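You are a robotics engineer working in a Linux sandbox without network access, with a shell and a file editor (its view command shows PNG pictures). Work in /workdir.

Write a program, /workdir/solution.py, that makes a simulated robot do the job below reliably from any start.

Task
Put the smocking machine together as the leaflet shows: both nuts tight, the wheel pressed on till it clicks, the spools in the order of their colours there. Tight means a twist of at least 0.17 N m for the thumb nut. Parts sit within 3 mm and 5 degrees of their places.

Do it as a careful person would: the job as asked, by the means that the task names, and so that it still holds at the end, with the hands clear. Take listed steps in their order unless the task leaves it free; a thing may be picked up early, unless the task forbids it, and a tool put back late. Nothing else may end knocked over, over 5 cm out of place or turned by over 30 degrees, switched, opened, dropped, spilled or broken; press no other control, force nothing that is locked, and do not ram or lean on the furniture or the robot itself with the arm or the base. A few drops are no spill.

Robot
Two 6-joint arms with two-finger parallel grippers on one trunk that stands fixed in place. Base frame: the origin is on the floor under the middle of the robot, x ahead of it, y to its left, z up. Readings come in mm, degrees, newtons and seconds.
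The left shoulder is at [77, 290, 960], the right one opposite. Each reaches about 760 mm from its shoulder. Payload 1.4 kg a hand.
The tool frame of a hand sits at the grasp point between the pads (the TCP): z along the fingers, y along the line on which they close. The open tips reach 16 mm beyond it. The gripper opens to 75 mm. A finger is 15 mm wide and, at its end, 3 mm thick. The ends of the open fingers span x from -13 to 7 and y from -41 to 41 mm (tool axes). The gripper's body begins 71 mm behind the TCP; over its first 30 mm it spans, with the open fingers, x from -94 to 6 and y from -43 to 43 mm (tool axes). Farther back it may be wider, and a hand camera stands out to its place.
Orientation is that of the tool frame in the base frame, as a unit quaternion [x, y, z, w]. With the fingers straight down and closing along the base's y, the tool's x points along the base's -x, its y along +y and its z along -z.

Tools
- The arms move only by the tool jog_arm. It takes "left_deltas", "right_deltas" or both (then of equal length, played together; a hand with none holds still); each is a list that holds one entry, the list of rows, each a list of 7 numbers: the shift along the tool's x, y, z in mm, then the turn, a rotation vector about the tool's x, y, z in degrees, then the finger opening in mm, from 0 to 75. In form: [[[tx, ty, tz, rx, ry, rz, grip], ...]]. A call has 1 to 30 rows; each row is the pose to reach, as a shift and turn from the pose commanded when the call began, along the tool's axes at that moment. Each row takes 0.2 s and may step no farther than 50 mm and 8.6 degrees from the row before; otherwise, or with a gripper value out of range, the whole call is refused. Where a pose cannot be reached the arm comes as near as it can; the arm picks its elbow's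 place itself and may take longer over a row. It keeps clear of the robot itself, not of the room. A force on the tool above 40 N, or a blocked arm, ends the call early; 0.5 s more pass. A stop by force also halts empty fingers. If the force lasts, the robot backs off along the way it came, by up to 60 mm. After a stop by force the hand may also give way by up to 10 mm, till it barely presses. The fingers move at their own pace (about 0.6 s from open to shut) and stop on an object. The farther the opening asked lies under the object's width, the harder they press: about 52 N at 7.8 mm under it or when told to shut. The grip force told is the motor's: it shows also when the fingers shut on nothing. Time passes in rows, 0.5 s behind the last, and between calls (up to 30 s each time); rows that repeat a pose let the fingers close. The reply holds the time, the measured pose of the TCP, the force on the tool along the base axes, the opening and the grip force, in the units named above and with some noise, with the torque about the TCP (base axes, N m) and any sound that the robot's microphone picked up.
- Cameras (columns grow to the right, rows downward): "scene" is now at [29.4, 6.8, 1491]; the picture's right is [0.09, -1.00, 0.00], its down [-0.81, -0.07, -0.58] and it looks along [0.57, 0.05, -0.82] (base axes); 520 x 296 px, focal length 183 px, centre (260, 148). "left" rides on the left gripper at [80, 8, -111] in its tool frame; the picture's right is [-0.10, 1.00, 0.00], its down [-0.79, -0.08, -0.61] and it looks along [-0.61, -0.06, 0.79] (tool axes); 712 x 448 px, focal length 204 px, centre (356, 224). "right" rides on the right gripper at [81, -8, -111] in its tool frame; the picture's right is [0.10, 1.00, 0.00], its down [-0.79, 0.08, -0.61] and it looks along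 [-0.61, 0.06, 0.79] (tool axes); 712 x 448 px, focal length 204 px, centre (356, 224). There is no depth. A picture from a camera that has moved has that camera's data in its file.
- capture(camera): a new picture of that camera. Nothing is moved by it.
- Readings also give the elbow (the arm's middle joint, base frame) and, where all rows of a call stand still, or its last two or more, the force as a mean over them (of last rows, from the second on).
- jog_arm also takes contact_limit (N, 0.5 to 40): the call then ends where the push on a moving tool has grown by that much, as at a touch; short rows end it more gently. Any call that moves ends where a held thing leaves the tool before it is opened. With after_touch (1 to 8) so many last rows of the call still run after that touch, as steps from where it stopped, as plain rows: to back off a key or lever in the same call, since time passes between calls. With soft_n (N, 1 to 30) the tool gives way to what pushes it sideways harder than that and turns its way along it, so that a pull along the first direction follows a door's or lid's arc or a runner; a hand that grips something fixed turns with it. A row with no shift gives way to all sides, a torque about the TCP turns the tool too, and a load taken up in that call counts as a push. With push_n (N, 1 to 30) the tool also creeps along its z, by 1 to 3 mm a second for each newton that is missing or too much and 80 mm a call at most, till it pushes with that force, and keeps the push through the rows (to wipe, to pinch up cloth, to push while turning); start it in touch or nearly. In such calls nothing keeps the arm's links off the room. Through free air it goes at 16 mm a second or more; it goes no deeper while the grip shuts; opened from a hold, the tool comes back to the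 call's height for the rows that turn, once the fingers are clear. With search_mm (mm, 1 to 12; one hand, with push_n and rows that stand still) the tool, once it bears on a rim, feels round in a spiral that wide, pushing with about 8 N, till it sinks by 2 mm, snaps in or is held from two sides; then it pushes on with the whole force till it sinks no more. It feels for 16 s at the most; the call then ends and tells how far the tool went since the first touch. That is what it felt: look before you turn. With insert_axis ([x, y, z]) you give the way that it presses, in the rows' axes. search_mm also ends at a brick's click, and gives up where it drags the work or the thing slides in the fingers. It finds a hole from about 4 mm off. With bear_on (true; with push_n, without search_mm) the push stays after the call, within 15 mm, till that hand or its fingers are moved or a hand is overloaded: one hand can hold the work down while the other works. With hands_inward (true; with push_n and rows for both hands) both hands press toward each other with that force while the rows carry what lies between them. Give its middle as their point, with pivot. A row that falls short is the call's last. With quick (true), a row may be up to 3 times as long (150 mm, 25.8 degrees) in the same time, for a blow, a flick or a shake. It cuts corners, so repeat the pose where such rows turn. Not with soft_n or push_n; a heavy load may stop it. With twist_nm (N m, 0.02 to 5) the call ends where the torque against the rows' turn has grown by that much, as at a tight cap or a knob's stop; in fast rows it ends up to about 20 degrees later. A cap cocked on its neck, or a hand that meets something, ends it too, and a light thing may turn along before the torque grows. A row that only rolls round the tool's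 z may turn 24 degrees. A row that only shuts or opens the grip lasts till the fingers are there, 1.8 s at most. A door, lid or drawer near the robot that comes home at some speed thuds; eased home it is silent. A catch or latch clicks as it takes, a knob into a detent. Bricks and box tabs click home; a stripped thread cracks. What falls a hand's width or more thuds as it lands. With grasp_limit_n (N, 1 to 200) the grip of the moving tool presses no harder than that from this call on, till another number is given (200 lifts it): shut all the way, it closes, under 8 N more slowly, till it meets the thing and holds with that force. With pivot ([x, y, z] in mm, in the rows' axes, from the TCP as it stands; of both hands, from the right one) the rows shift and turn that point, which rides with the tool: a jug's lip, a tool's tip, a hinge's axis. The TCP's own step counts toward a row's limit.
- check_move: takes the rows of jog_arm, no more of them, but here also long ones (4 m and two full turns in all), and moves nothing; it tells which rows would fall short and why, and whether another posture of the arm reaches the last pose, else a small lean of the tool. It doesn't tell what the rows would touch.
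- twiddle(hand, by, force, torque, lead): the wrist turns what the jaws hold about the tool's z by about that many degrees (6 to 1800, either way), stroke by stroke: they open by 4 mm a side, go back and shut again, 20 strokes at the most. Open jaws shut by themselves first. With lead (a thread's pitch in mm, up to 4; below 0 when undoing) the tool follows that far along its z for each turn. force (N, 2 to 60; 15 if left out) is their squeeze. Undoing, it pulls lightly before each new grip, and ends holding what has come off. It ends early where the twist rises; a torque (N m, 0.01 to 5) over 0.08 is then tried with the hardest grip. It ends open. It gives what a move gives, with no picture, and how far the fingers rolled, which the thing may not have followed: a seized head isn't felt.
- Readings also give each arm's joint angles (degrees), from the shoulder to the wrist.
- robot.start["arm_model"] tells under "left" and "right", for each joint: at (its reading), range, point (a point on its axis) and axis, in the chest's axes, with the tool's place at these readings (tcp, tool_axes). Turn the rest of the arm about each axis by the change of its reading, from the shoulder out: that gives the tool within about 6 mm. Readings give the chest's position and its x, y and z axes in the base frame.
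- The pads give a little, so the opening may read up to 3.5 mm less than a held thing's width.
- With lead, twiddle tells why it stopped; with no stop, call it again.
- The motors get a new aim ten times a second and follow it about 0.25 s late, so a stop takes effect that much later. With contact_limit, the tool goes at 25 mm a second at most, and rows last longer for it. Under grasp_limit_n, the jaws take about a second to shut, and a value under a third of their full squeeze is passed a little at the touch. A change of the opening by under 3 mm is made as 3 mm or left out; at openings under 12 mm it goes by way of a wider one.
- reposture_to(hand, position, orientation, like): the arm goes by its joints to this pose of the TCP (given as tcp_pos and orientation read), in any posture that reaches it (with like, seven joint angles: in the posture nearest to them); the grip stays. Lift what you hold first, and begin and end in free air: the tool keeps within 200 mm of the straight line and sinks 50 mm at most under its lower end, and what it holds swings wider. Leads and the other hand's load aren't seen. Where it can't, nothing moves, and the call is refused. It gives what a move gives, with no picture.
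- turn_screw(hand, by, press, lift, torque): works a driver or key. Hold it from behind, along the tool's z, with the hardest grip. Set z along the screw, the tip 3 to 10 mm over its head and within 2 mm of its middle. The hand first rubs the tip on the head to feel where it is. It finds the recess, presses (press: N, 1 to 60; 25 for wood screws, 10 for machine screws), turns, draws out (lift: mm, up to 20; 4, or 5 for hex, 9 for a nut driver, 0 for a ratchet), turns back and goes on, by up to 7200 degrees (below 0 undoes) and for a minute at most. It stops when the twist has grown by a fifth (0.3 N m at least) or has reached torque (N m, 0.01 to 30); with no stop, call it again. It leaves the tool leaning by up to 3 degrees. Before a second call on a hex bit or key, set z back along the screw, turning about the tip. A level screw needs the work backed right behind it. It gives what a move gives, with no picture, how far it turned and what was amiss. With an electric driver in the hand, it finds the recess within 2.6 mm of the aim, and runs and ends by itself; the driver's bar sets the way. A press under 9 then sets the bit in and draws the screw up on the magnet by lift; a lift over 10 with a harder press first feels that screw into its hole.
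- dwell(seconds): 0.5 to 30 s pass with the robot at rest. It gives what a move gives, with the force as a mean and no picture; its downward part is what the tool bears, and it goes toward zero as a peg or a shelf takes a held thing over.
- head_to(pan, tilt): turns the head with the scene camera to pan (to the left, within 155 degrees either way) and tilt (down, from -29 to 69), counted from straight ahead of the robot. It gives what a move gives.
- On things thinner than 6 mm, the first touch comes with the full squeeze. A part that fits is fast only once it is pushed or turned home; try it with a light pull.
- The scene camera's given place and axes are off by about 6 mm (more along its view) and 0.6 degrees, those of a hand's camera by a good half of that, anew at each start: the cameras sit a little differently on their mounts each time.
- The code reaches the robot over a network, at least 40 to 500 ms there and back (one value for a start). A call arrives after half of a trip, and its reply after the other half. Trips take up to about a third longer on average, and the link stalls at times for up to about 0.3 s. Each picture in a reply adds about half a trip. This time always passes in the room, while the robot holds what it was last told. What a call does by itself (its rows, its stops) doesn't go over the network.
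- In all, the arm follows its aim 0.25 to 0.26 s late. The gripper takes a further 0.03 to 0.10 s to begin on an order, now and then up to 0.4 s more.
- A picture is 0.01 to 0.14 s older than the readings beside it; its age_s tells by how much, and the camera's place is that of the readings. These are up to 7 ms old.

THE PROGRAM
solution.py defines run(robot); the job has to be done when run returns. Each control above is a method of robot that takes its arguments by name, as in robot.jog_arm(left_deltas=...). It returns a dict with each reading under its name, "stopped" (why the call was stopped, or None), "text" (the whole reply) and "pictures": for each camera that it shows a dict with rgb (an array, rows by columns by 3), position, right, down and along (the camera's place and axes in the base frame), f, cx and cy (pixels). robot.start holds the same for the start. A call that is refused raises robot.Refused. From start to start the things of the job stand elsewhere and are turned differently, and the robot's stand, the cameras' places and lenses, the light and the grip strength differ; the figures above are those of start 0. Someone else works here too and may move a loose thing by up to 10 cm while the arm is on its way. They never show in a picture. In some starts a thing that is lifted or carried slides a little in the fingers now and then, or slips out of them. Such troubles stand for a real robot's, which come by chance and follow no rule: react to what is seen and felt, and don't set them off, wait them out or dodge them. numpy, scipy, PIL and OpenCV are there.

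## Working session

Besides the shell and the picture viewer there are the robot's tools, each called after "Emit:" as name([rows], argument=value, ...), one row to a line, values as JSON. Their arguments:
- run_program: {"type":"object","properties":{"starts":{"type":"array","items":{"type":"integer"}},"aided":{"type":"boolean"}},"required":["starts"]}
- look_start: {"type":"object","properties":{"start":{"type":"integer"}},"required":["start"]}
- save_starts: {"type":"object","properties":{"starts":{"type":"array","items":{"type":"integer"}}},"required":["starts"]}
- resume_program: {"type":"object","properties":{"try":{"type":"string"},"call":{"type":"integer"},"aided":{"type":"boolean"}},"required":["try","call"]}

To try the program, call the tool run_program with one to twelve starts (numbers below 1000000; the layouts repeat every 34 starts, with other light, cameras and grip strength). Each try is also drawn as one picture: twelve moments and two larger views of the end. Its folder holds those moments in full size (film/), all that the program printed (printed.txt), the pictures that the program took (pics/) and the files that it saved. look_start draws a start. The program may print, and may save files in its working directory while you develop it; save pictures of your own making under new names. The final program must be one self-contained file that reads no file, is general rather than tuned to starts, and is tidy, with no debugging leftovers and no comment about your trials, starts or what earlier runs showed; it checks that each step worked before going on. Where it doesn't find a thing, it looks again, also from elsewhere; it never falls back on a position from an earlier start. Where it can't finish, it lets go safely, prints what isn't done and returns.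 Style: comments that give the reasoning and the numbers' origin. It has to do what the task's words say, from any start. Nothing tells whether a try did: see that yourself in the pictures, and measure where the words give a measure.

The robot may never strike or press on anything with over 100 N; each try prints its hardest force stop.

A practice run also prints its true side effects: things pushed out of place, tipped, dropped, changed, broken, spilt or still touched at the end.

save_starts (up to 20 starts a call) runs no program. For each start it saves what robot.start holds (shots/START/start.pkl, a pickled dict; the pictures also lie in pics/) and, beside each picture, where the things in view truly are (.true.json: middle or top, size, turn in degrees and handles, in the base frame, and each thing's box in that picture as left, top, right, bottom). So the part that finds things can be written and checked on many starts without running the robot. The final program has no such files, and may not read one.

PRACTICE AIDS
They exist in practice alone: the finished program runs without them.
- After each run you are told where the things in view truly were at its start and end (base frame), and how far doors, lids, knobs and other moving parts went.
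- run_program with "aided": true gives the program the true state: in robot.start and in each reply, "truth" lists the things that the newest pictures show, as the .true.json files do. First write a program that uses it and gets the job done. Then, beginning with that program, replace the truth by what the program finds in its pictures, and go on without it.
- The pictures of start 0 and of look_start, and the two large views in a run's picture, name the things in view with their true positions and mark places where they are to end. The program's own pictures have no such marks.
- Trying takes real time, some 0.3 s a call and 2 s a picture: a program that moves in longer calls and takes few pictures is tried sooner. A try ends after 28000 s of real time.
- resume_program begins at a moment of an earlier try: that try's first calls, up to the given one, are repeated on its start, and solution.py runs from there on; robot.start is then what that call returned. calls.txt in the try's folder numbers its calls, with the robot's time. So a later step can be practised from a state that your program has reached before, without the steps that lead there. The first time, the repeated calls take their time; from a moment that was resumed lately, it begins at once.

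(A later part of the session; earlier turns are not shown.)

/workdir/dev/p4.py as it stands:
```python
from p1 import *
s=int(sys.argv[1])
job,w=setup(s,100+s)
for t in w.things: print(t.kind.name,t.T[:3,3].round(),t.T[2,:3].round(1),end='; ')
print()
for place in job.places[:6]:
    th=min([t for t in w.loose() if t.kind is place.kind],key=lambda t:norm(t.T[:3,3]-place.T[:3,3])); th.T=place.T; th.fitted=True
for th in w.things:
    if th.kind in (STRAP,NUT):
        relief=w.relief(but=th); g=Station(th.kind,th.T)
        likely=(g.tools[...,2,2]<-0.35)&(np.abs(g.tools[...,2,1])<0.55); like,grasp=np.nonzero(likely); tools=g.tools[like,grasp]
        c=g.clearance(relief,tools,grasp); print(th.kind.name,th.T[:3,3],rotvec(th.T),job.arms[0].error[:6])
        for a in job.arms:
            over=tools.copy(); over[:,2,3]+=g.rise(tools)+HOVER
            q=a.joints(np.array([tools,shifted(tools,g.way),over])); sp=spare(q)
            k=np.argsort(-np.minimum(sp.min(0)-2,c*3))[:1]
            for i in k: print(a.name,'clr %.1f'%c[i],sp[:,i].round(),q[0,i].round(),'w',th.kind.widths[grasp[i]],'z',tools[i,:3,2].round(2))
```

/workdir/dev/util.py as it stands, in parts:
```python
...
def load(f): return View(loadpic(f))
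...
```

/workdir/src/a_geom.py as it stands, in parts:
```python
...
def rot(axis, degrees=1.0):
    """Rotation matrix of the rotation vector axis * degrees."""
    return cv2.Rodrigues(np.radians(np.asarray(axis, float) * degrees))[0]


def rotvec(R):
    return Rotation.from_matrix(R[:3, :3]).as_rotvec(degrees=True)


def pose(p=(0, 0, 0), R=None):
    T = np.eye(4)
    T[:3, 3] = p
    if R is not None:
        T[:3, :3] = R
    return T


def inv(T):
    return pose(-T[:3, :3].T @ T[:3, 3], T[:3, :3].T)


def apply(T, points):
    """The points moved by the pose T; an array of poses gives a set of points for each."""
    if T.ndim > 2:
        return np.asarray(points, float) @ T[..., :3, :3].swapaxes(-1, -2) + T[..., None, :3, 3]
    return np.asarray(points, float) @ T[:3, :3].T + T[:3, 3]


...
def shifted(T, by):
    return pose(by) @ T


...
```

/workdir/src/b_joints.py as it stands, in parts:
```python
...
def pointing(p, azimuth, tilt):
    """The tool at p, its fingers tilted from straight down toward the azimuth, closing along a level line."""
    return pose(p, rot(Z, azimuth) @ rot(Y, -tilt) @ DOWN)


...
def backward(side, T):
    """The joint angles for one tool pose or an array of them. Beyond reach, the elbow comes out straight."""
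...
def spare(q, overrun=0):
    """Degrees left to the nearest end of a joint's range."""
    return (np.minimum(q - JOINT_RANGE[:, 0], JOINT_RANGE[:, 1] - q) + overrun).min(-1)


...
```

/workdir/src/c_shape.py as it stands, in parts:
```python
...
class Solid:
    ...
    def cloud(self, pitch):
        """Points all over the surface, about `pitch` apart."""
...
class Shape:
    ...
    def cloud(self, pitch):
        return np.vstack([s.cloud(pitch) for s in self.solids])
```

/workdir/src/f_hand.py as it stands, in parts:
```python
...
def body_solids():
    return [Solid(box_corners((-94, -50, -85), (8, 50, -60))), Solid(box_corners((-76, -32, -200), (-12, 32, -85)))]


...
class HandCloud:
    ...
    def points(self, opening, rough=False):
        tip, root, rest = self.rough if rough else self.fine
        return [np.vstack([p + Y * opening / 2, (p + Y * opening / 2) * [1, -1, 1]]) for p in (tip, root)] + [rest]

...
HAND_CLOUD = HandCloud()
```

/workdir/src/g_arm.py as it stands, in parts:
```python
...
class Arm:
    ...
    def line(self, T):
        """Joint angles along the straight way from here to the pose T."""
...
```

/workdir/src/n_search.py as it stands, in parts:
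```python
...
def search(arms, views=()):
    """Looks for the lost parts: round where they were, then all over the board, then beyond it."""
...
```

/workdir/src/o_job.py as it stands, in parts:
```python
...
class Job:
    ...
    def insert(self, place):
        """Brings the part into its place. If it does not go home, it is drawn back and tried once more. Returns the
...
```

```bash
cd /workdir/dev && export OMP_NUM_THREADS=1 && (timeout 250 python p4.py 10 > /tmp/p4_10.txt 2>&1 &  timeout 250 python p4.py 17 > /tmp/p4_17.txt 2>&1; wait; cat /tmp/p4_10.txt /tmp/p4_17.txt)
```

```text
cheek [ 50. 285. 751.] [0. 0. 1.]; bearing block [ 31. 410. 751.] [0.  0.6 0.8]; top strap [-219.   43.  744.] [0. 0. 1.]; cheek [ 50. 215. 751.] [0. 0. 1.]; bearing block [-24. 258. 756.] [0. 0. 1.]; top strap [ -39. -160.  753.] [0. 0. 1.]; drive roller [   0. -250.  767.] [0. 1. 0.]; top roller [  70. -250.  767.] [0. 1. 0.]; spool [ -6. 168. 764.] [0. 0. 1.]; spool [-35. 427. 755.] [0. 0. 1.]; spool [-125.  -58.  764.] [0. 0. 1.]; spool [-140.  395.  764.] [0. 0. 1.]; spool [-86. 481. 755.] [0. 0. 1.]; thumb nut [ -92. -203.  756.] [0. 0. 1.]; thumb nut [-176.  -65.  756.] [0. 0. 1.]; hand wheel [-124. -320.  773.] [0. 1. 0.]; 
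top strap [-219.   43.  744.] [ 0.  0. 80.] [ 0.1   0.13  0.79 -0.09 -1.58 -0.03]
left clr -5.5 [16. 12. 14.] [51. 63. 74. 69. 70. 35.] w 49.7 z [-0.56  0.1  -0.82]
right clr -5.5 [28. 24. 26.] [44. 52. 95. 57. 63. 50.] w 49.7 z [-0.56  0.1  -0.82]
top strap [ -39. -160.  753.] [  -0.   -0. -101.] [ 0.1   0.13  0.79 -0.09 -1.58 -0.03]
left clr -0.0 [9. 7. 8.] [ 65.  70.  47.  36. 123.  47.] w 49.7 z [ 0.63 -0.12 -0.77]
right clr 3.9 [46. 40. 43.] [ 13.  34. 108.  39.  91.  24.] w 49.7 z [-0.  0. -1.]
thumb nut [ -92. -203.  756.] [ 0.  0. 95.] [ 0.1   0.13  0.79 -0.09 -1.58 -0.03]
left clr 4.3 [17. 15. 16.] [65. 65. 55. 24. 92.  0.] w 24.6 z [ 0.24 -0.52 -0.82]
right clr 7.4 [32. 32. 32.] [ 20.  17. 135.  29.  91. -84.] w 24.6 z [-0.  0. -1.]
thumb nut [-176.  -65.  756.] [  0.   0. 126.] [ 0.1   0.13  0.79 -0.09 -1.58 -0.03]
left clr 6.9 [32. 29. 30.] [ 69.  55.  70.  50.  89. -25.] w 24.6 z [-0.01 -0.09 -1.  ]
right clr 7.4 [48. 46. 49.] [ 51.  23. 127.  32.  91. -24.] w 24.6 z [-0. -0. -1.]
cheek [ 50. 285. 751.] [0. 0. 1.]; bearing block [-92. 392. 756.] [0. 0. 1.]; top strap [117. 353. 753.] [0. 0. 1.]; cheek [ 50. 215. 751.] [0. 0. 1.]; bearing block [-84. 292. 756.] [0. 0. 1.]; top strap [-49. 198. 753.] [0. 0. 1.]; drive roller [   0. -250.  767.] [0. 1. 0.]; top roller [  70. -250.  767.] [0. 1. 0.]; spool [ 35. 164. 764.] [0. 0. 1.]; spool [ 43. 371. 764.] [0. 0. 1.]; spool [-20. 144. 764.] [0. 0. 1.]; spool [-18. 457. 755.] [0. 0. 1.]; spool [-157.  366.  764.] [0. 0. 1.]; thumb nut [ -73. -201.  756.] [0. 0. 1.]; thumb nut [-213.  104.  747.] [0. 0. 1.]; hand wheel [-124. -320.  773.] [0. 1. 0.]; 
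top strap [117. 353. 753.] [  0.   0. 146.] [-0.    0.87 -0.87  4.32 -0.28 -1.45]
left clr 3.9 [18. 16. 17.] [-10.  63.  56.  57.  90. -42.] w 14.5 z [-0.  0. -1.]
right clr -0.4 [-24. -24. -24.] [ 55.  86.  14.  79.  66. -94.] w 14.5 z [-0.35  0.24 -0.91]
top strap [-49. 198. 753.] [  0.   0. -45.] [-0.    0.87 -0.87  4.32 -0.28 -1.45]
left clr 3.9 [56. 51. 55.] [  3.  30. 119.  27.  90.  50.] w 49.7 z [ 0. -0. -1.]
right clr 0.4 [5. 2. 3.] [ 63.  72.  43.  30. 101.  12.] w 49.7 z [ 0.41  0.41 -0.82]
thumb nut [ -73. -201.  756.] [ 0.  0. 40.] [-0.    0.87 -0.87  4.32 -0.28 -1.45]
left clr 5.5 [26. 24. 25.] [59. 58. 64. 33. 93. 10.] w 24.6 z [ 0.22 -0.26 -0.94]
right clr 7.4 [48. 48. 48.] [ 20.  29. 120.  30.  91.  68.] w 24.6 z [ 0. -0. -1.]
thumb nut [-213.  104.  747.] [ 0.  0. 37.] [-0.    0.87 -0.87  4.32 -0.28 -1.45]
left clr -1.6 [36. 31. 33.] [ 29.  46. 113.  49.  76.  23.] w 24.6 z [-0.57  0.03 -0.82]
right clr -3.2 [-24. -24. -24.] [58. 92. 14. 91. 61. 53.] w 24.6 z [-0.57  0.03 -0.82]
```

```bash
cd /workdir && grep -n "robot.box\|robot.rod\|trunk" old/src5/d_parts.py; ls runs | tail -30; grep -h "robot itself\|out of reach\|keeps clear" runs/03*/trace.txt runs/03*/printed.txt 2>/dev/null | sort | uniq -c | sort -rn | head -20; ls dev
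```

```text
026_start15
026_start17
026_start18
026_start19
026_start25
026_start26
026_start32
026_start6
026_start8
027_start103
027_start109
027_start123
028_start103
029_start103
029_start123
030_start103
030_start109
030_start123
031_start136
031_start138
031_start139
031_start141
031_start144
031_start149
031_start151
031_start155
031_start157
031_start161
031_start162
031_start166
P.pkl
__pycache__
ba.py
boot.py
data.py
e1.py
e2.py
e3.py
e4.py
e5.py
e6.py
ed.py
fin.py
harness.py
job1.py
lag.py
lg.py
models.py
n1.py
n2.py
notes.py
p1.py
p2.py
p3.py
p4.py
pic.py
s1.py
s2.py
s3.py
s4.py
s5.py
s6.py
s7.py
s8.py
s9.py
t1.py
t10.py
t11.py
t12.py
t13.py
t14.py
t15.py
t16.py
t17.py
t18.py
t19.py
t2.py
t20.py
t21.py
t3.py
t30.py
t31.py
t32.py
t33.py
t4.py
t40.py
t41.py
t42.py
t5.py
t6.py
t7.py
t8.py
t9.py
trace.txt
truthlib.py
u1.py
u2.py
u3.py
u4.py
u5.py
u6.py
util.py
w1.py
x_ramp.py
x_steer.py
```

```bash
cd /workdir && grep -n "robot" old/src5/d_parts.py; cat > /tmp/q.py <<'E'
import pickle,glob,sys
sys.path.insert(0,'/workdir/dev'); sys.path.insert(0,'/workdir/src')
from o_job import *
import numpy as np
for f in sorted(glob.glob('/workdir/runs/0[23]*/log.pkl')):
    try: L=pickle.load(open(f,'rb'))
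    except Exception as e: print(f,e); continue
    if isinstance(L,tuple): L=L[0]
    for n,name,k,r in L:
        t=[(a,str(v)) for a,v in r.items() if 'out of reach' in a]+([('stopped',r['stopped'])] if r.get('stopped') and 'robot' in str(r.get('stopped')) else [])
        if t:
            arm=t[0][0].split()[0]
            if arm not in('left','right'): arm='left' if 'left_deltas' in k else 'right'
            print(f.split('/')[-2],n,t[0][1][:150],r[arm+'_tcp_pos'],r[arm+'_orientation'])
E
python /tmp/q.py 2>&1 | tail -40
```

```text
4:# the machine's base, x runs away from the robot, y to the left, and z is the height over the floor
233:    """The board, the machine's base on it, the parts, and where the robot stands (site: its frame in the board's)."""
020_start7 292 row 22 (row 22: joint 6 at its end (1 is at the shoulder); short by 16.0 mm and 2.0 degrees) [243.3, -90.3, 900.2] [0.614, 0.789, -0.017, 0.002]
031_start144 447 row 19 (row 19: the arm would meet the robot's body; short by 5.0 mm and 0.0 degrees) [246.2, -287.1, 830.3] [0.932, 0.238, -0.03, 0.272]
031_start144 456 row 19 (row 19: the arm would meet the robot's body; short by 4.0 mm and 0.0 degrees) [245.2, -286.4, 831.4] [0.931, 0.236, -0.028, 0.276]
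031_start144 471 row 16 (row 16: the arm would meet the robot's body; short by 14.0 mm and 0.0 degrees) [243.2, -287.8, 831.6] [0.933, 0.233, -0.031, 0.273]
031_start144 486 row 16 (row 16: the arm would meet the robot's body; short by 14.0 mm and 0.0 degrees) [244.1, -288.9, 832.0] [0.932, 0.233, -0.027, 0.274]
031_start155 381 row 11 (row 11: joint 4 at its end (1 is at the shoulder); short by 6.0 mm and 3.0 degrees) [410.7, -503.2, 867.8] [0.281, 0.935, 0.212, -0.044]
031_start162 55 row 6 (row 6: the arm would meet the robot's body; short by 13.0 mm and 0.0 degrees) [177.5, 218.7, 876.4] [0.123, 0.991, -0.002, -0.057]
031_start166 163 row 19 (row 19: the arm would meet the robot's body; short by 13.0 mm and 0.0 degrees) [312.0, 28.8, 826.8] [-0.042, 0.945, -0.026, 0.322]
031_start166 166 row 2 (row 2: the arm would meet the robot's body; short by 10.0 mm and 0.0 degrees) [315.2, 26.3, 828.9] [-0.045, 0.944, -0.03, 0.325]
031_start166 169 row 2 (row 2: the arm would meet the robot's body; short by 12.0 mm and 0.0 degrees) [315.2, 25.9, 828.6] [-0.046, 0.944, -0.03, 0.325]
031_start166 172 row 2 (row 2: the arm would meet the robot's body; short by 12.0 mm and 0.0 degrees) [313.9, 26.8, 830.6] [-0.047, 0.942, -0.038, 0.33]
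031_start166 175 row 1 (row 1: the arm would meet the robot's body; short by 4.0 mm and 0.0 degrees) [315.7, 27.5, 830.6] [-0.049, 0.942, -0.038, 0.331]
031_start166 178 row 2 (row 2: the arm would meet the robot's body; short by 13.0 mm and 1.0 degrees) [316.9, 23.9, 831.4] [-0.049, 0.94, -0.042, 0.334]
```

```bash
cd /workdir && (cat src/a_geom.py; grep -v "^from a_geom" src/b_joints.py; cat <<'E'

import pickle
def run(robot):
    rng=np.random.default_rng(1); out=[]
    for name,side in (("left",1),("right",-1)):
        s=robot.start
        T0=pose(s[name+"_tcp_pos"],Rotation.from_quat(s[name+"_orientation"]).as_matrix())
        n=0
        while n<(330 if side>0 else 120):
            y=side*rng.uniform(-80,480); az=rng.uniform(-180,180); tilt=rng.choice([0,10,20,30,40,50])*rng.uniform(0.7,1); roll=rng.uniform(-180,180); z=rng.choice([748,748,780,830])
            R=pointing(0*Z,az,tilt)[:3,:3]@rot(Z,roll)
            if abs(R[2,1])>0.45: continue
            Ts=np.array([pose((x,y,z),R) for x in np.arange(320,100,-8.0)])
            ok=spare(backward(side,Ts))>0
            if not ok[:19].all(): continue
            Ts=Ts[:int(np.argmin(np.r_[ok,False]))]
            rows=[pose((330,y,950),R)]+list(Ts)
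            d=[np.r_[(inv(T0)@T)[:3,3],rotvec(inv(T0)@T),30].tolist() for T in rows]
            try: r=robot.check_move(**{name+"_deltas":[d]})
            except robot.Refused as e: r={"text":"REF "+str(e)}
            out.append((side,rows,{k:v for k,v in r.items() if k!="pictures"})); n+=1
            if n<3: print(r["text"][:500])
    pickle.dump(out,open("probe.pkl","wb"))
E
) > solution.py && python -c "import solution"
```

```text
(no output)
```

Emit:
run_program(starts=[10], aided=true)

```text
start 10: the program ran to its end; ended at 122 s after 450 calls; force stops 0; side effects: none; picture: runs/032_start10/film.png
truly, at the start (base frame, mm): slotted cheek middle [460.0, 235.0, 793.0], turned -90.0 degrees; bearing block middle [441.0, 360.0, 751.0], turned -80.0 degrees; top strap middle [191.0, -7.0, 744.0], turned -10.0 degrees; slotted cheek middle [460.0, 165.0, 793.0], turned -90.0 degrees; bearing block middle [386.0, 208.0, 756.0], turned 76.0 degrees; top strap middle [371.0, -210.0, 753.0], turned 169.0 degrees; drive roller middle [410.0, -310.0, 767.0], turned 180.0 degrees; top roller middle [480.0, -300.0, 767.0], turned 180.0 degrees; gathering spool middle [404.0, 118.0, 764.0], turned -129.0 degrees; gathering spool middle [375.0, 377.0, 755.0], turned 92.0 degrees; gathering spool middle [285.0, -108.0, 764.0], turned -7.0 degrees; gathering spool middle [270.0, 345.0, 764.0], turned -2.0 degrees; gathering spool middle [324.0, 431.0, 755.0], turned -43.0 degrees; thumb nut middle [318.0, -253.0, 756.0], turned 5.0 degrees; thumb nut middle [234.0, -115.0, 756.0], turned 36.0 degrees; hand wheel middle [287.0, -370.0, 773.0], turned 180.0 degrees
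truly, at the end (base frame, mm): slotted cheek middle [460.0, 235.0, 793.0], turned -90.0 degrees; bearing block middle [441.0, 360.0, 751.0], turned -80.0 degrees; top strap middle [191.0, -7.0, 744.0], turned -10.0 degrees; slotted cheek middle [460.0, 165.0, 793.0], turned -90.0 degrees; bearing block middle [386.0, 208.0, 756.0], turned 76.0 degrees; top strap middle [371.0, -210.0, 753.0], turned 169.0 degrees; drive roller middle [410.0, -310.0, 767.0], turned 180.0 degrees; top roller middle [480.0, -300.0, 767.0], turned 180.0 degrees; gathering spool middle [404.0, 118.0, 764.0], turned -129.0 degrees; gathering spool middle [375.0, 377.0, 755.0], turned 92.0 degrees; gathering spool middle [285.0, -108.0, 764.0], turned -7.0 degrees; gathering spool middle [270.0, 345.0, 764.0], turned -2.0 degrees; gathering spool middle [324.0, 431.0, 755.0], turned -43.0 degrees; thumb nut middle [318.0, -253.0, 756.0], turned 5.0 degrees; thumb nut middle [234.0, -115.0, 756.0], turned 36.0 degrees; hand wheel middle [287.0, -370.0, 773.0], turned 180.0 degrees
left hand would fall short: row 9, 10, 11, 12, 13, 14, 15, 16, 17, 18, 19, 20, 21, 22, 23, 24, 25, 26, 27, 28, 29 (row 9: the arm would meet the robot's body; short by 7.0 mm and 0.0 degrees; no clear posture reaches the last pose from here)
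left hand would fall short: row 15, 16, 17, 18, 19, 20, 21, 22, 23, 24, 25, 26, 27, 28, 29 (row 15: the arm would meet the robot's body; short by 6.0 mm and 0.0 degrees; no clear posture reaches the last pose from here)
right hand would fall short: row 11, 12, 13, 14, 15, 16, 17, 18, 19, 20, 21, 22, 23, 24, 25, 26, 27, 28, 29 (row 11: the arm would meet the robot's body; short by 9.0 mm and 0.0 degrees; no clear posture reaches the last pose from here)
right hand would fall short: row 13, 14, 15, 16, 17, 18, 19, 20, 21, 22, 23, 24, 25, 26, 27, 28, 29 (row 13: the arm would meet the robot's body; short by 7.0 mm and 0.0 degrees; no clear posture reaches the last pose from here)
```

```bash
cd /workdir && cat > dev/k1.py <<'E'
import pickle,sys,re
sys.path.insert(0,'/workdir/src')
from o_job import *
P=pickle.load(open('/workdir/runs/032_start10/probe.pkl','rb'))
D=[]
for side,rows,r in P:
    m=re.search(r"\(row (\d+): ([^;]*); short by ([\d.]+) mm",r['text'])
    if not m: D.append((side,rows[-1],'free')); continue
    k=int(m[1])-1
    if 'body' not in m[2] or k<1: print(r['text'][-170:]); continue
    D.append((side,shifted(rows[k],X*(float(m[3]) if k==1 else min(float(m[3]),8))),'stop' if k>1 else 'first'))
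pickle.dump(D,open('/tmp/D.pkl','wb'))
pts=np.vstack(HAND_CLOUD.points(30))
out=[]
for side,T,w in D:
    if w!='stop': continue
    p=apply(T,pts); low=p[p[:,2]<934]; k=low[:,0].argmin(); out.append((T[1,3]*side,T[0,3],T[2,3],low[k,0],*low[k,1:],*apply(inv(T),low[k]),*T[:3,2]))
out=np.array(out); np.set_printoptions(precision=1,suppress=True,linewidth=200)
print(len(D),len(out),np.percentile(out[:,3],[0,5,25,50,75,95,100]))
print(out[np.argsort(out[:,3])][::8])
E
python dev/k1.py
```

```text
21, 22, 23, 24, 25, 26, 27, 28, 29 (row 1: joint 4 at its end (1 is at the shoulder); short by 90.0 mm and 16.0 degrees; no clear posture reaches the last pose from here)
, 19, 20, 21, 22, 23, 24, 25, 26, 27, 28, 29 (row 1: the arm would meet the other arm; short by 37.0 mm and 7.0 degrees; no clear posture reaches the last pose from here)
, 19, 20, 21, 22, 23, 24, 25, 26, 27, 28, 29 (row 1: the arm would meet the other arm; short by 77.0 mm and 9.0 degrees; no clear posture reaches the last pose from here)
, 19, 20, 21, 22, 23, 24, 25, 26, 27, 28, 29 (row 1: the arm would meet the other arm; short by 55.0 mm and 5.0 degrees; no clear posture reaches the last pose from here)
 19, 20, 21, 22, 23, 24, 25, 26, 27, 28, 29 (row 2: the arm would meet the other arm; short by 176.0 mm and 0.0 degrees; no clear posture reaches the last pose from here)
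, 19, 20, 21, 22, 23, 24, 25, 26, 27, 28, 29 (row 1: the arm would meet the other arm; short by 45.0 mm and 7.0 degrees; no clear posture reaches the last pose from here)
 19, 20, 21, 22, 23, 24, 25, 26, 27, 28, 29 (row 1: the arm would meet the other arm; short by 82.0 mm and 27.0 degrees; no clear posture reaches the last pose from here)
8, 19, 20, 21, 22, 23, 24, 25, 26, 27, 28, 29 (row 1: the arm would meet the other arm; short by 6.0 mm and 1.0 degrees; no clear posture reaches the last pose from here)
19, 20, 21, 22, 23, 24, 25, 26, 27, 28, 29 (row 1: the arm would meet the other arm; short by 111.0 mm and 27.0 degrees; no clear posture reaches the last pose from here)
21, 22, 23, 24, 25, 26, 27, 28, 29 (row 1: joint 4 at its end (1 is at the shoulder); short by 17.0 mm and 12.0 degrees; no clear posture reaches the last pose from here)
19, 20, 21, 22, 23, 24, 25, 26, 27, 28, 29 (row 1: the arm would meet the other arm; short by 109.0 mm and 60.0 degrees; no clear posture reaches the last pose from here)
 19, 20, 21, 22, 23, 24, 25, 26, 27, 28, 29 (row 1: the arm would meet the other arm; short by 23.0 mm and 14.0 degrees; no clear posture reaches the last pose from here)
: row 1, 2, 24, 25, 26, 27, 28, 29 (row 1: joint 4 at its end (1 is at the shoulder); short by 69.0 mm and 12.0 degrees; no clear posture reaches the last pose from here)
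 21, 22, 23, 24, 25, 26, 27, 28, 29 (row 1: joint 4 at its end (1 is at the shoulder); short by 59.0 mm and 8.0 degrees; no clear posture reaches the last pose from here)
 19, 20, 21, 22, 23, 24, 25, 26, 27, 28, 29 (row 2: the arm would meet the other arm; short by 157.0 mm and 0.0 degrees; no clear posture reaches the last pose from here)
 19, 20, 21, 22, 23, 24, 25, 26, 27, 28, 29 (row 1: the arm would meet the other arm; short by 84.0 mm and 53.0 degrees; no clear posture reaches the last pose from here)
21, 22, 23, 24, 25, 26, 27, 28, 29 (row 1: joint 4 at its end (1 is at the shoulder); short by 43.0 mm and 17.0 degrees; no clear posture reaches the last pose from here)
hort: row 1, 24, 25, 26, 27, 28, 29 (row 1: joint 4 at its end (1 is at the shoulder); short by 17.0 mm and 4.0 degrees; no clear posture reaches the last pose from here)
 19, 20, 21, 22, 23, 24, 25, 26, 27, 28, 29 (row 1: the arm would meet the other arm; short by 97.0 mm and 57.0 degrees; no clear posture reaches the last pose from here)
, 19, 20, 21, 22, 23, 24, 25, 26, 27, 28, 29 (row 1: the arm would meet the other arm; short by 22.0 mm and 1.0 degrees; no clear posture reaches the last pose from here)
 21, 22, 23, 24, 25, 26, 27, 28, 29 (row 1: joint 4 at its end (1 is at the shoulder); short by 7.0 mm and 12.0 degrees; no clear posture reaches the last pose from here)
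, 19, 20, 21, 22, 23, 24, 25, 26, 27, 28, 29 (row 1: the arm would meet the other arm; short by 12.0 mm and 1.0 degrees; no clear posture reaches the last pose from here)
1, 22, 23, 24, 25, 26, 27, 28, 29 (row 1: joint 4 at its end (1 is at the shoulder); short by 109.0 mm and 79.0 degrees; no clear posture reaches the last pose from here)
19, 20, 21, 22, 23, 24, 25, 26, 27, 28, 29 (row 1: the arm would meet the other arm; short by 138.0 mm and 46.0 degrees; no clear posture reaches the last pose from here)
 19, 20, 21, 22, 23, 24, 25, 26, 27, 28, 29 (row 1: the arm would meet the other arm; short by 61.0 mm and 16.0 degrees; no clear posture reaches the last pose from here)
, 19, 20, 21, 22, 23, 24, 25, 26, 27, 28, 29 (row 1: the arm would meet the other arm; short by 34.0 mm and 1.0 degrees; no clear posture reaches the last pose from here)
 21, 22, 23, 24, 25, 26, 27, 28, 29 (row 1: joint 4 at its end (1 is at the shoulder); short by 18.0 mm and 4.0 degrees; no clear posture reaches the last pose from here)
, 19, 20, 21, 22, 23, 24, 25, 26, 27, 28, 29 (row 1: the arm would meet the other arm; short by 62.0 mm and 8.0 degrees; no clear posture reaches the last pose from here)
19, 20, 21, 22, 23, 24, 25, 26, 27, 28, 29 (row 1: the arm would meet the other arm; short by 110.0 mm and 17.0 degrees; no clear posture reaches the last pose from here)
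19, 20, 21, 22, 23, 24, 25, 26, 27, 28, 29 (row 1: the arm would meet the other arm; short by 132.0 mm and 29.0 degrees; no clear posture reaches the last pose from here)
 19, 20, 21, 22, 23, 24, 25, 26, 27, 28, 29 (row 2: the arm would meet the other arm; short by 145.0 mm and 0.0 degrees; no clear posture reaches the last pose from here)
, 19, 20, 21, 22, 23, 24, 25, 26, 27, 28, 29 (row 2: the arm would meet the other arm; short by 50.0 mm and 0.0 degrees; no clear posture reaches the last pose from here)
21, 22, 23, 24, 25, 26, 27, 28, 29 (row 1: joint 4 at its end (1 is at the shoulder); short by 39.0 mm and 65.0 degrees; no clear posture reaches the last pose from here)
8, 19, 20, 21, 22, 23, 24, 25, 26, 27, 28, 29 (row 1: the arm would meet the other arm; short by 4.0 mm and 0.0 degrees; no clear posture reaches the last pose from here)
 19, 20, 21, 22, 23, 24, 25, 26, 27, 28, 29 (row 1: the arm would meet the other arm; short by 110.0 mm and 8.0 degrees; no clear posture reaches the last pose from here)
, 19, 20, 21, 22, 23, 24, 25, 26, 27, 28, 29 (row 1: the arm would meet the other arm; short by 21.0 mm and 3.0 degrees; no clear posture reaches the last pose from here)
 19, 20, 21, 22, 23, 24, 25, 26, 27, 28, 29 (row 1: the arm would meet the other arm; short by 29.0 mm and 10.0 degrees; no clear posture reaches the last pose from here)
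 19, 20, 21, 22, 23, 24, 25, 26, 27, 28, 29 (row 1: the arm would meet the other arm; short by 55.0 mm and 26.0 degrees; no clear posture reaches the last pose from here)
21, 22, 23, 24, 25, 26, 27, 28, 29 (row 1: joint 4 at its end (1 is at the shoulder); short by 25.0 mm and 14.0 degrees; no clear posture reaches the last pose from here)
 19, 20, 21, 22, 23, 24, 25, 26, 27, 28, 29 (row 1: the arm would meet the other arm; short by 45.0 mm and 19.0 degrees; no clear posture reaches the last pose from here)
, 21, 22, 23, 24, 25, 26, 27, 28, 29 (row 1: joint 4 at its end (1 is at the shoulder); short by 9.0 mm and 6.0 degrees; no clear posture reaches the last pose from here)
, 19, 20, 21, 22, 23, 24, 25, 26, 27, 28, 29 (row 1: the arm would meet the other arm; short by 30.0 mm and 4.0 degrees; no clear posture reaches the last pose from here)
8, 19, 20, 21, 22, 23, 24, 25, 26, 27, 28, 29 (row 1: the arm would meet the other arm; short by 6.0 mm and 4.0 degrees; no clear posture reaches the last pose from here)
 19, 20, 21, 22, 23, 24, 25, 26, 27, 28, 29 (row 2: the arm would meet the other arm; short by 139.0 mm and 0.0 degrees; no clear posture reaches the last pose from here)
19, 20, 21, 22, 23, 24, 25, 26, 27, 28, 29 (row 1: the arm would meet the other arm; short by 165.0 mm and 46.0 degrees; no clear posture reaches the last pose from here)
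, 19, 20, 21, 22, 23, 24, 25, 26, 27, 28, 29 (row 1: the arm would meet the other arm; short by 43.0 mm and 2.0 degrees; no clear posture reaches the last pose from here)
, 19, 20, 21, 22, 23, 24, 25, 26, 27, 28, 29 (row 1: the arm would meet the other arm; short by 64.0 mm and 3.0 degrees; no clear posture reaches the last pose from here)
 21, 22, 23, 24, 25, 26, 27, 28, 29 (row 1: joint 4 at its end (1 is at the shoulder); short by 4.0 mm and 24.0 degrees; no clear posture reaches the last pose from here)
left hand would fall short: row 1 (row 1: joint 4 at its end (1 is at the shoulder); short by 61.0 mm and 16.0 degrees; another posture of the arm reaches the last pose)
19, 20, 21, 22, 23, 24, 25, 26, 27, 28, 29 (row 1: the arm would meet the other arm; short by 117.0 mm and 29.0 degrees; no clear posture reaches the last pose from here)
14, 15, 16, 17, 18, 19, 20, 21, 22, 23, 24 (row 1: the arm would meet the other arm; short by 114.0 mm and 19.0 degrees; no clear posture reaches the last pose from here)
 19, 20, 21, 22, 23, 24, 25, 26, 27, 28, 29 (row 1: the arm would meet the other arm; short by 38.0 mm and 26.0 degrees; no clear posture reaches the last pose from here)
, 19, 20, 21, 22, 23, 24, 25, 26, 27, 28, 29 (row 2: the arm would meet the other arm; short by 93.0 mm and 0.0 degrees; no clear posture reaches the last pose from here)
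21, 22, 23, 24, 25, 26, 27, 28, 29 (row 1: joint 4 at its end (1 is at the shoulder); short by 55.0 mm and 40.0 degrees; no clear posture reaches the last pose from here)
 21, 22, 23, 24, 25, 26, 27, 28, 29 (row 1: joint 4 at its end (1 is at the shoulder); short by 13.0 mm and 9.0 degrees; no clear posture reaches the last pose from here)
 19, 20, 21, 22, 23, 24, 25, 26, 27, 28, 29 (row 1: the arm would meet the other arm; short by 97.0 mm and 26.0 degrees; no clear posture reaches the last pose from here)
19, 20, 21, 22, 23, 24, 25, 26, 27, 28, 29 (row 1: the arm would meet the other arm; short by 153.0 mm and 78.0 degrees; no clear posture reaches the last pose from here)
21, 22, 23, 24, 25, 26, 27, 28, 29 (row 1: joint 4 at its end (1 is at the shoulder); short by 10.0 mm and 29.0 degrees; no clear posture reaches the last pose from here)
, 19, 20, 21, 22, 23, 24, 25, 26, 27, 28, 29 (row 1: the arm would meet the other arm; short by 87.0 mm and 4.0 degrees; no clear posture reaches the last pose from here)
, 19, 20, 21, 22, 23, 24, 25, 26, 27, 28, 29 (row 1: the arm would meet the other arm; short by 31.0 mm and 5.0 degrees; no clear posture reaches the last pose from here)
21, 22, 23, 24, 25, 26, 27, 28, 29 (row 1: joint 4 at its end (1 is at the shoulder); short by 38.0 mm and 58.0 degrees; no clear posture reaches the last pose from here)
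19, 20, 21, 22, 23, 24, 25, 26, 27, 28, 29 (row 1: the arm would meet the other arm; short by 142.0 mm and 90.0 degrees; no clear posture reaches the last pose from here)
, 19, 20, 21, 22, 23, 24, 25, 26, 27, 28, 29 (row 1: the arm would meet the other arm; short by 23.0 mm and 7.0 degrees; no clear posture reaches the last pose from here)
, 19, 20, 21, 22, 23, 24, 25, 26, 27, 28, 29 (row 1: the arm would meet the other arm; short by 8.0 mm and 11.0 degrees; no clear posture reaches the last pose from here)
19, 20, 21, 22, 23, 24, 25, 26, 27, 28, 29 (row 1: the arm would meet the other arm; short by 102.0 mm and 34.0 degrees; no clear posture reaches the last pose from here)
er); short by 39.0 mm and 12.0 degrees; no clear posture reaches the last pose from here; it does with the tool turned by [-12.0, 27.0, -6.0] degrees about the base axes)
19, 20, 21, 22, 23, 24, 25, 26, 27, 28, 29 (row 1: the arm would meet the other arm; short by 142.0 mm and 33.0 degrees; no clear posture reaches the last pose from here)
, 19, 20, 21, 22, 23, 24, 25, 26, 27, 28, 29 (row 1: the arm would meet the other arm; short by 45.0 mm and 6.0 degrees; no clear posture reaches the last pose from here)
19, 20, 21, 22, 23, 24, 25, 26, 27, 28, 29 (row 1: the arm would meet the other arm; short by 127.0 mm and 77.0 degrees; no clear posture reaches the last pose from here)
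, 19, 20, 21, 22, 23, 24, 25, 26, 27, 28, 29 (row 1: the arm would meet the other arm; short by 41.0 mm and 7.0 degrees; no clear posture reaches the last pose from here)
19, 20, 21, 22, 23, 24, 25, 26, 27, 28, 29 (row 1: the arm would meet the other arm; short by 113.0 mm and 38.0 degrees; no clear posture reaches the last pose from here)
19, 20, 21, 22, 23, 24, 25, 26, 27, 28, 29 (row 1: the arm would meet the other arm; short by 109.0 mm and 31.0 degrees; no clear posture reaches the last pose from here)
19, 20, 21, 22, 23, 24, 25, 26, 27, 28, 29 (row 1: the arm would meet the other arm; short by 131.0 mm and 69.0 degrees; no clear posture reaches the last pose from here)
1, 22, 23, 24, 25, 26, 27, 28, 29 (row 1: joint 4 at its end (1 is at the shoulder); short by 105.0 mm and 26.0 degrees; no clear posture reaches the last pose from here)
 21, 22, 23, 24, 25, 26, 27, 28, 29 (row 1: joint 4 at its end (1 is at the shoulder); short by 10.0 mm and 6.0 degrees; no clear posture reaches the last pose from here)
21, 22, 23, 24, 25, 26, 27, 28, 29 (row 1: joint 4 at its end (1 is at the shoulder); short by 56.0 mm and 64.0 degrees; no clear posture reaches the last pose from here)
21, 22, 23, 24, 25, 26, 27, 28, 29 (row 1: joint 4 at its end (1 is at the shoulder); short by 37.0 mm and 57.0 degrees; no clear posture reaches the last pose from here)
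21, 22, 23, 24, 25, 26, 27, 28, 29 (row 1: joint 4 at its end (1 is at the shoulder); short by 81.0 mm and 38.0 degrees; no clear posture reaches the last pose from here)
21, 22, 23, 24, 25, 26, 27, 28, 29 (row 1: joint 4 at its end (1 is at the shoulder); short by 81.0 mm and 24.0 degrees; no clear posture reaches the last pose from here)
 19, 20, 21, 22, 23, 24, 25, 26, 27, 28, 29 (row 2: the arm would meet the other arm; short by 111.0 mm and 0.0 degrees; no clear posture reaches the last pose from here)
 19, 20, 21, 22, 23, 24, 25, 26, 27, 28, 29 (row 1: the arm would meet the other arm; short by 89.0 mm and 58.0 degrees; no clear posture reaches the last pose from here)
 21, 22, 23, 24, 25, 26, 27, 28, 29 (row 1: joint 4 at its end (1 is at the shoulder); short by 48.0 mm and 5.0 degrees; no clear posture reaches the last pose from here)
21, 22, 23, 24, 25, 26, 27, 28, 29 (row 1: joint 4 at its end (1 is at the shoulder); short by 17.0 mm and 29.0 degrees; no clear posture reaches the last pose from here)
21, 22, 23, 24, 25, 26, 27, 28, 29 (row 1: joint 4 at its end (1 is at the shoulder); short by 25.0 mm and 21.0 degrees; no clear posture reaches the last pose from here)
: row 1, 2, 24, 25, 26, 27, 28, 29 (row 1: joint 4 at its end (1 is at the shoulder); short by 14.0 mm and 19.0 degrees; no clear posture reaches the last pose from here)
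, 19, 20, 21, 22, 23, 24, 25, 26, 27, 28, 29 (row 14: the arm would meet the other arm; short by 4.0 mm and 0.0 degrees; no clear posture reaches the last pose from here)
19, 20, 21, 22, 23, 24, 25, 26, 27, 28, 29 (row 1: the arm would meet the other arm; short by 136.0 mm and 10.0 degrees; no clear posture reaches the last pose from here)
21, 22, 23, 24, 25, 26, 27, 28, 29 (row 1: joint 4 at its end (1 is at the shoulder); short by 74.0 mm and 54.0 degrees; no clear posture reaches the last pose from here)
19, 20, 21, 22, 23, 24, 25, 26, 27, 28, 29 (row 1: the arm would meet the other arm; short by 131.0 mm and 58.0 degrees; no clear posture reaches the last pose from here)
, 19, 20, 21, 22, 23, 24, 25, 26, 27, 28, 29 (row 1: the arm would meet the other arm; short by 33.0 mm and 5.0 degrees; no clear posture reaches the last pose from here)
hort: row 1, 2, 25, 26, 27, 28, 29 (row 1: joint 4 at its end (1 is at the shoulder); short by 82.0 mm and 12.0 degrees; no clear posture reaches the last pose from here)
19, 20, 21, 22, 23, 24, 25, 26, 27, 28, 29 (row 1: the arm would meet the other arm; short by 159.0 mm and 60.0 degrees; no clear posture reaches the last pose from here)
 19, 20, 21, 22, 23, 24, 25, 26, 27, 28, 29 (row 2: the arm would meet the other arm; short by 129.0 mm and 0.0 degrees; no clear posture reaches the last pose from here)
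21, 22, 23, 24, 25, 26, 27, 28, 29 (row 1: joint 4 at its end (1 is at the shoulder); short by 39.0 mm and 23.0 degrees; no clear posture reaches the last pose from here)
 19, 20, 21, 22, 23, 24, 25, 26, 27, 28, 29 (row 1: the arm would meet the other arm; short by 55.0 mm and 22.0 degrees; no clear posture reaches the last pose from here)
 19, 20, 21, 22, 23, 24, 25, 26, 27, 28, 29 (row 1: the arm would meet the other arm; short by 53.0 mm and 28.0 degrees; no clear posture reaches the last pose from here)
, 19, 20, 21, 22, 23, 24, 25, 26, 27, 28, 29 (row 1: the arm would meet the other arm; short by 15.0 mm and 8.0 degrees; no clear posture reaches the last pose from here)
 19, 20, 21, 22, 23, 24, 25, 26, 27, 28, 29 (row 1: the arm would meet the other arm; short by 85.0 mm and 23.0 degrees; no clear posture reaches the last pose from here)
, 19, 20, 21, 22, 23, 24, 25, 26, 27, 28, 29 (row 1: the arm would meet the other arm; short by 65.0 mm and 1.0 degrees; no clear posture reaches the last pose from here)
19, 20, 21, 22, 23, 24, 25, 26, 27, 28, 29 (row 1: the arm would meet the other arm; short by 119.0 mm and 71.0 degrees; no clear posture reaches the last pose from here)
ulder); short by 60.0 mm and 8.0 degrees; no clear posture reaches the last pose from here; it does with the tool turned by [-14.0, 4.0, 2.0] degrees about the base axes)
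19, 20, 21, 22, 23, 24, 25, 26, 27, 28, 29 (row 1: the arm would meet the other arm; short by 111.0 mm and 30.0 degrees; no clear posture reaches the last pose from here)
21, 22, 23, 24, 25, 26, 27, 28, 29 (row 1: joint 4 at its end (1 is at the shoulder); short by 45.0 mm and 15.0 degrees; no clear posture reaches the last pose from here)
: row 1, 2, 24, 25, 26, 27, 28, 29 (row 1: joint 4 at its end (1 is at the shoulder); short by 20.0 mm and 12.0 degrees; no clear posture reaches the last pose from here)
21, 22, 23, 24, 25, 26, 27, 28, 29 (row 1: joint 4 at its end (1 is at the shoulder); short by 30.0 mm and 23.0 degrees; no clear posture reaches the last pose from here)
19, 20, 21, 22, 23, 24, 25, 26, 27, 28, 29 (row 1: the arm would meet the other arm; short by 165.0 mm and 60.0 degrees; no clear posture reaches the last pose from here)
 21, 22, 23, 24, 25, 26, 27, 28, 29 (row 1: joint 4 at its end (1 is at the shoulder); short by 26.0 mm and 6.0 degrees; no clear posture reaches the last pose from here)
21, 22, 23, 24, 25, 26, 27, 28, 29 (row 1: joint 4 at its end (1 is at the shoulder); short by 79.0 mm and 60.0 degrees; no clear posture reaches the last pose from here)
 19, 20, 21, 22, 23, 24, 25, 26, 27, 28, 29 (row 1: the arm would meet the other arm; short by 80.0 mm and 33.0 degrees; no clear posture reaches the last pose from here)
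 2, 22, 23, 24, 25, 26, 27, 28, 29 (row 1: joint 4 at its end (1 is at the shoulder); short by 97.0 mm and 15.0 degrees; no clear posture reaches the last pose from here)
lder); short by 43.0 mm and 26.0 degrees; no clear posture reaches the last pose from here; it does with the tool turned by [3.0, 29.0, -5.0] degrees about the base axes)
, 19, 20, 21, 22, 23, 24, 25, 26, 27, 28, 29 (row 1: the arm would meet the other arm; short by 65.0 mm and 3.0 degrees; no clear posture reaches the last pose from here)
1, 22, 23, 24, 25, 26, 27, 28, 29 (row 1: joint 4 at its end (1 is at the shoulder); short by 110.0 mm and 12.0 degrees; no clear posture reaches the last pose from here)
19, 20, 21, 22, 23, 24, 25, 26, 27, 28, 29 (row 1: the arm would meet the other arm; short by 105.0 mm and 38.0 degrees; no clear posture reaches the last pose from here)
 19, 20, 21, 22, 23, 24, 25, 26, 27, 28, 29 (row 1: the arm would meet the other arm; short by 25.0 mm and 18.0 degrees; no clear posture reaches the last pose from here)
der); short by 113.0 mm and 18.0 degrees; no clear posture reaches the last pose from here; it does with the tool turned by [-13.0, 4.0, 7.0] degrees about the base axes)
19, 20, 21, 22, 23, 24, 25, 26, 27, 28, 29 (row 1: the arm would meet the other arm; short by 105.0 mm and 31.0 degrees; no clear posture reaches the last pose from here)
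 19, 20, 21, 22, 23, 24, 25, 26, 27, 28, 29 (row 2: the arm would meet the other arm; short by 105.0 mm and 0.0 degrees; no clear posture reaches the last pose from here)
 19, 20, 21, 22, 23, 24, 25, 26, 27, 28, 29 (row 1: the arm would meet the other arm; short by 87.0 mm and 21.0 degrees; no clear posture reaches the last pose from here)
 19, 20, 21, 22, 23, 24, 25, 26, 27, 28, 29 (row 1: the arm would meet the other arm; short by 63.0 mm and 10.0 degrees; no clear posture reaches the last pose from here)
19, 20, 21, 22, 23, 24, 25, 26, 27, 28, 29 (row 1: the arm would meet the other arm; short by 169.0 mm and 85.0 degrees; no clear posture reaches the last pose from here)
 19, 20, 21, 22, 23, 24, 25, 26, 27, 28, 29 (row 1: the arm would meet the other arm; short by 112.0 mm and 4.0 degrees; no clear posture reaches the last pose from here)
21, 22, 23, 24, 25, 26, 27, 28, 29 (row 1: joint 4 at its end (1 is at the shoulder); short by 61.0 mm and 11.0 degrees; no clear posture reaches the last pose from here)
der); short by 21.0 mm and 32.0 degrees; no clear posture reaches the last pose from here; it does with the tool turned by [-4.0, 23.0, 18.0] degrees about the base axes)
21, 22, 23, 24, 25, 26, 27, 28, 29 (row 1: joint 4 at its end (1 is at the shoulder); short by 16.0 mm and 16.0 degrees; no clear posture reaches the last pose from here)
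, 19, 20, 21, 22, 23, 24, 25, 26, 27, 28, 29 (row 2: the arm would meet the other arm; short by 78.0 mm and 0.0 degrees; no clear posture reaches the last pose from here)
21, 22, 23, 24, 25, 26, 27, 28, 29 (row 1: joint 4 at its end (1 is at the shoulder); short by 51.0 mm and 20.0 degrees; no clear posture reaches the last pose from here)
2, 22, 23, 24, 25, 26, 27, 28, 29 (row 1: joint 4 at its end (1 is at the shoulder); short by 101.0 mm and 21.0 degrees; no clear posture reaches the last pose from here)
 19, 20, 21, 22, 23, 24, 25, 26, 27, 28, 29 (row 2: the arm would meet the other arm; short by 126.0 mm and 0.0 degrees; no clear posture reaches the last pose from here)
21, 22, 23, 24, 25, 26, 27, 28, 29 (row 1: joint 4 at its end (1 is at the shoulder); short by 55.0 mm and 20.0 degrees; no clear posture reaches the last pose from here)
21, 22, 23, 24, 25, 26, 27, 28, 29 (row 1: joint 4 at its end (1 is at the shoulder); short by 62.0 mm and 30.0 degrees; no clear posture reaches the last pose from here)
der); short by 180.0 mm and 27.0 degrees; no clear posture reaches the last pose from here; it does with the tool turned by [4.0, 29.0, -7.0] degrees about the base axes)
21, 22, 23, 24, 25, 26, 27, 28, 29 (row 1: joint 4 at its end (1 is at the shoulder); short by 36.0 mm and 41.0 degrees; no clear posture reaches the last pose from here)
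21, 22, 23, 24, 25, 26, 27, 28, 29 (row 1: joint 4 at its end (1 is at the shoulder); short by 71.0 mm and 14.0 degrees; no clear posture reaches the last pose from here)
21, 22, 23, 24, 25, 26, 27, 28, 29 (row 1: joint 4 at its end (1 is at the shoulder); short by 15.0 mm and 14.0 degrees; no clear posture reaches the last pose from here)
21, 22, 23, 24, 25, 26, 27, 28, 29 (row 1: joint 4 at its end (1 is at the shoulder); short by 63.0 mm and 51.0 degrees; no clear posture reaches the last pose from here)
21, 22, 23, 24, 25, 26, 27, 28, 29 (row 1: joint 4 at its end (1 is at the shoulder); short by 35.0 mm and 57.0 degrees; no clear posture reaches the last pose from here)
hort: row 1, 2, 17, 18, 19, 20, 21 (row 1: joint 4 at its end (1 is at the shoulder); short by 52.0 mm and 12.0 degrees; no clear posture reaches the last pose from here)
1, 22, 23, 24, 25, 26, 27, 28, 29 (row 1: joint 4 at its end (1 is at the shoulder); short by 14.0 mm and 104.0 degrees; no clear posture reaches the last pose from here)
21, 22, 23, 24, 25, 26, 27, 28, 29 (row 1: joint 4 at its end (1 is at the shoulder); short by 36.0 mm and 38.0 degrees; no clear posture reaches the last pose from here)
21, 22, 23, 24, 25, 26, 27, 28, 29 (row 1: joint 4 at its end (1 is at the shoulder); short by 43.0 mm and 83.0 degrees; no clear posture reaches the last pose from here)
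21, 22, 23, 24, 25, 26, 27, 28, 29 (row 1: joint 4 at its end (1 is at the shoulder); short by 25.0 mm and 63.0 degrees; no clear posture reaches the last pose from here)
lder); short by 64.0 mm and 29.0 degrees; no clear posture reaches the last pose from here; it does with the tool turned by [7.0, 28.0, -6.0] degrees about the base axes)
21, 22, 23, 24, 25, 26, 27, 28, 29 (row 1: joint 4 at its end (1 is at the shoulder); short by 49.0 mm and 17.0 degrees; no clear posture reaches the last pose from here)
 1, 22, 23, 24, 25, 26, 27, 28, 29 (row 1: joint 4 at its end (1 is at the shoulder); short by 81.0 mm and 13.0 degrees; no clear posture reaches the last pose from here)
der); short by 17.0 mm and 23.0 degrees; no clear posture reaches the last pose from here; it does with the tool turned by [-6.0, 22.0, 20.0] degrees about the base axes)
304 301 [ 25.6  69.1 111.1 143.1 167.1 176.4 180.9]
[[ 475.6  172.   830.    25.6 -464.4  908.   114.1  -32.  -116.6    0.3   -0.2   -0.9]
 [  55.1  176.   780.    59.6   77.4  896.6  114.1   32.  -116.6    0.     0.    -1. ]
 [ 479.6  152.   830.    69.4 -439.7  934.    98.5  -16.   -96.3   -0.2   -0.2   -1. ]
 [ 347.4  192.   830.    75.2  255.4  904.4  114.1   32.  -116.6    0.     0.5   -0.8]
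 [ 391.2  181.   830.    79.5  379.8  924.4   97.   -32.   -94.4    0.     0.    -1. ]
 [ 342.6  204.   780.    84.6 -317.7  893.   114.1  -32.  -116.6    0.    -0.3   -1. ]
 [ 450.7  215.   748.    87.7 -490.2  847.3  114.1   32.  -116.6    0.1   -0.    -1. ]
 [ 472.4  206.   830.    90.8  482.2  902.1  -94.    50.   -85.     0.1    0.1   -1. ]
 [ 204.7  182.   780.   101.2  208.2  925.3  114.1  -32.  -116.6   -0.3    0.    -1. ]
 [ 242.3  180.   748.   109.8  259.7  897.7  114.1   32.  -116.6   -0.3   -0.3   -0.9]
 [ 336.   200.   780.   115.  -388.1  913.   114.1   32.  -116.6   -0.2   -0.    -1. ]
 [ 416.2  224.   780.   120.3 -337.   883.   114.1  -32.  -116.6    0.3    0.1   -0.9]
 [ 220.   229.   748.   126.3  279.1  864.6  114.1  -32.  -116.6    0.     0.    -1. ]
 [ 156.1  248.   748.   130.   167.2  864.6  114.1  -32.  -116.6    0.     0.    -1. ]
 [ 258.7  244.   748.   133.   243.   870.7  114.1   32.  -116.6    0.1   -0.4   -0.9]
 [ 122.   256.   748.   135.4  192.1  838.4  114.1  -32.  -116.6    0.1   -0.2   -1. ]
 [ 155.3  264.   748.   137.8  174.2  854.5  114.1   32.  -116.6    0.1   -0.3   -1. ]
 [  87.   260.   748.   139.4  112.4  859.5  114.1  -32.  -116.6    0.    -0.2   -1. ]
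 [  71.1  292.   830.   141.1 -138.4  848.4  114.1   32.  -116.6    0.5    0.4   -0.8]
 [ 406.3  272.   830.   143.6  483.9  926.4  -76.    32.  -158.2    0.4   -0.3   -0.9]
 [ 166.7  252.   748.   144.5   95.1  852.7  114.1   32.  -116.6    0.1   -0.    -1. ]
 [  79.2  268.   748.   146.1  -19.   843.7  114.1  -32.  -116.6    0.1   -0.1   -1. ]
 [ 436.3  286.   748.   148.7  397.6  833.4  114.1   32.  -116.6    0.3   -0.2   -0.9]
 [ 147.5  237.   780.   150.7  -69.   898.5  114.1  -32.  -116.6    0.2    0.2   -1. ]
 [ 120.4  295.   748.   154.5   89.5  831.3  114.1  -32.  -116.6    0.3   -0.    -1. ]
 [ 356.5  223.   780.   158.6 -222.9  855.1  114.1  -32.  -116.6   -0.    -0.4   -0.9]
 [ 199.1  287.   780.   162.   134.   923.1  -73.1  -32.  -184.3    0.3    0.2   -0.9]
 [ 157.8  216.   830.   165.4  158.5  915.     8.   -50.   -85.     0.     0.    -1. ]
 [ 239.2  206.   830.   167.  -271.5  890.     8.   -50.   -60.    -0.1    0.1   -1. ]
 [ -16.8  248.   780.   168.2    1.2  871.3  -94.    50.   -60.    -0.3    0.5   -0.8]
 [ 453.8  205.   748.   169.7 -533.4  856.5   97.    32.   -94.4   -0.3   -0.    -1. ]
 [ 180.2  275.   748.   171.  -157.2  833.   -94.    50.   -85.     0.     0.    -1. ]
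 [ 127.4  277.   780.   171.5  101.4  862.2  -94.   -50.   -85.     0.1   -0.1   -1. ]
 [ 141.5  232.   780.   172.5  142.7  859.     8.   -50.   -85.     0.1    0.1   -1. ]
 [ 279.9  224.   780.   173.9 -272.4  865.     8.   -50.   -85.     0.     0.    -1. ]
 [ 241.9  253.   780.   175.5  163.5  832.8  -94.   -50.   -60.    -0.     0.1   -1. ]
 [ 250.5  208.   830.   176.6  247.1  901.9    8.   -50.   -60.    -0.3   -0.    -1. ]
 [ 322.9  222.   748.   177.9 -220.5  798.   -94.    50.   -60.    -0.3   -0.3   -0.9]]
```

```bash
cd /workdir && cat > dev/k2.py <<'E'
import pickle,sys,re
sys.path.insert(0,'/workdir/src')
from o_job import *
D=pickle.load(open('/tmp/D.pkl','rb'))
body=np.vstack([s.cloud(8) for s in body_solids()]); fing=np.vstack(HAND_CLOUD.points(30)[:2]); cam=HAND_CLOUD.points(30)[2]; cam=cam[cam[:,0]>20]
im=np.full((900,1500,3),255,np.uint8)
for side,T,w in D:
    if w!='stop': continue
    for pts,col in ((cam,(0,180,0)),(body,(255,0,0)),(fing,(0,0,255))):
        p=apply(T,pts); p[:,1]*=side
        for x,y,z in p[p[:,0]<230]:
            if col[1]==0 and 0<=1050-z<400: im[int((1050-z)*2.2),int(x*2.5)]=col
            if z<900 and -150<y<600 : im[int((600-y)*1.15),int(700+x*2.5)]=col
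for x in range(0,231,25):
    for o in (0,700): cv2.line(im,(int(o+x*2.5),0),(int(o+x*2.5),900),(200,200,200),1); cv2.putText(im,str(x),(int(o+x*2.5),890),0,.4,(0,0,0))
for z in range(750,1050,25): cv2.putText(im,str(z),(600,int((1050-z)*2.2)),0,.4,(0,0,0))
for y in range(-100,600,50): cv2.putText(im,str(y),(1300,int((600-y)*1.15)),0,.4,(0,0,0))
cv2.imwrite('/tmp/k.png',im)
E
python dev/k2.py
```

```text
(no output)
```

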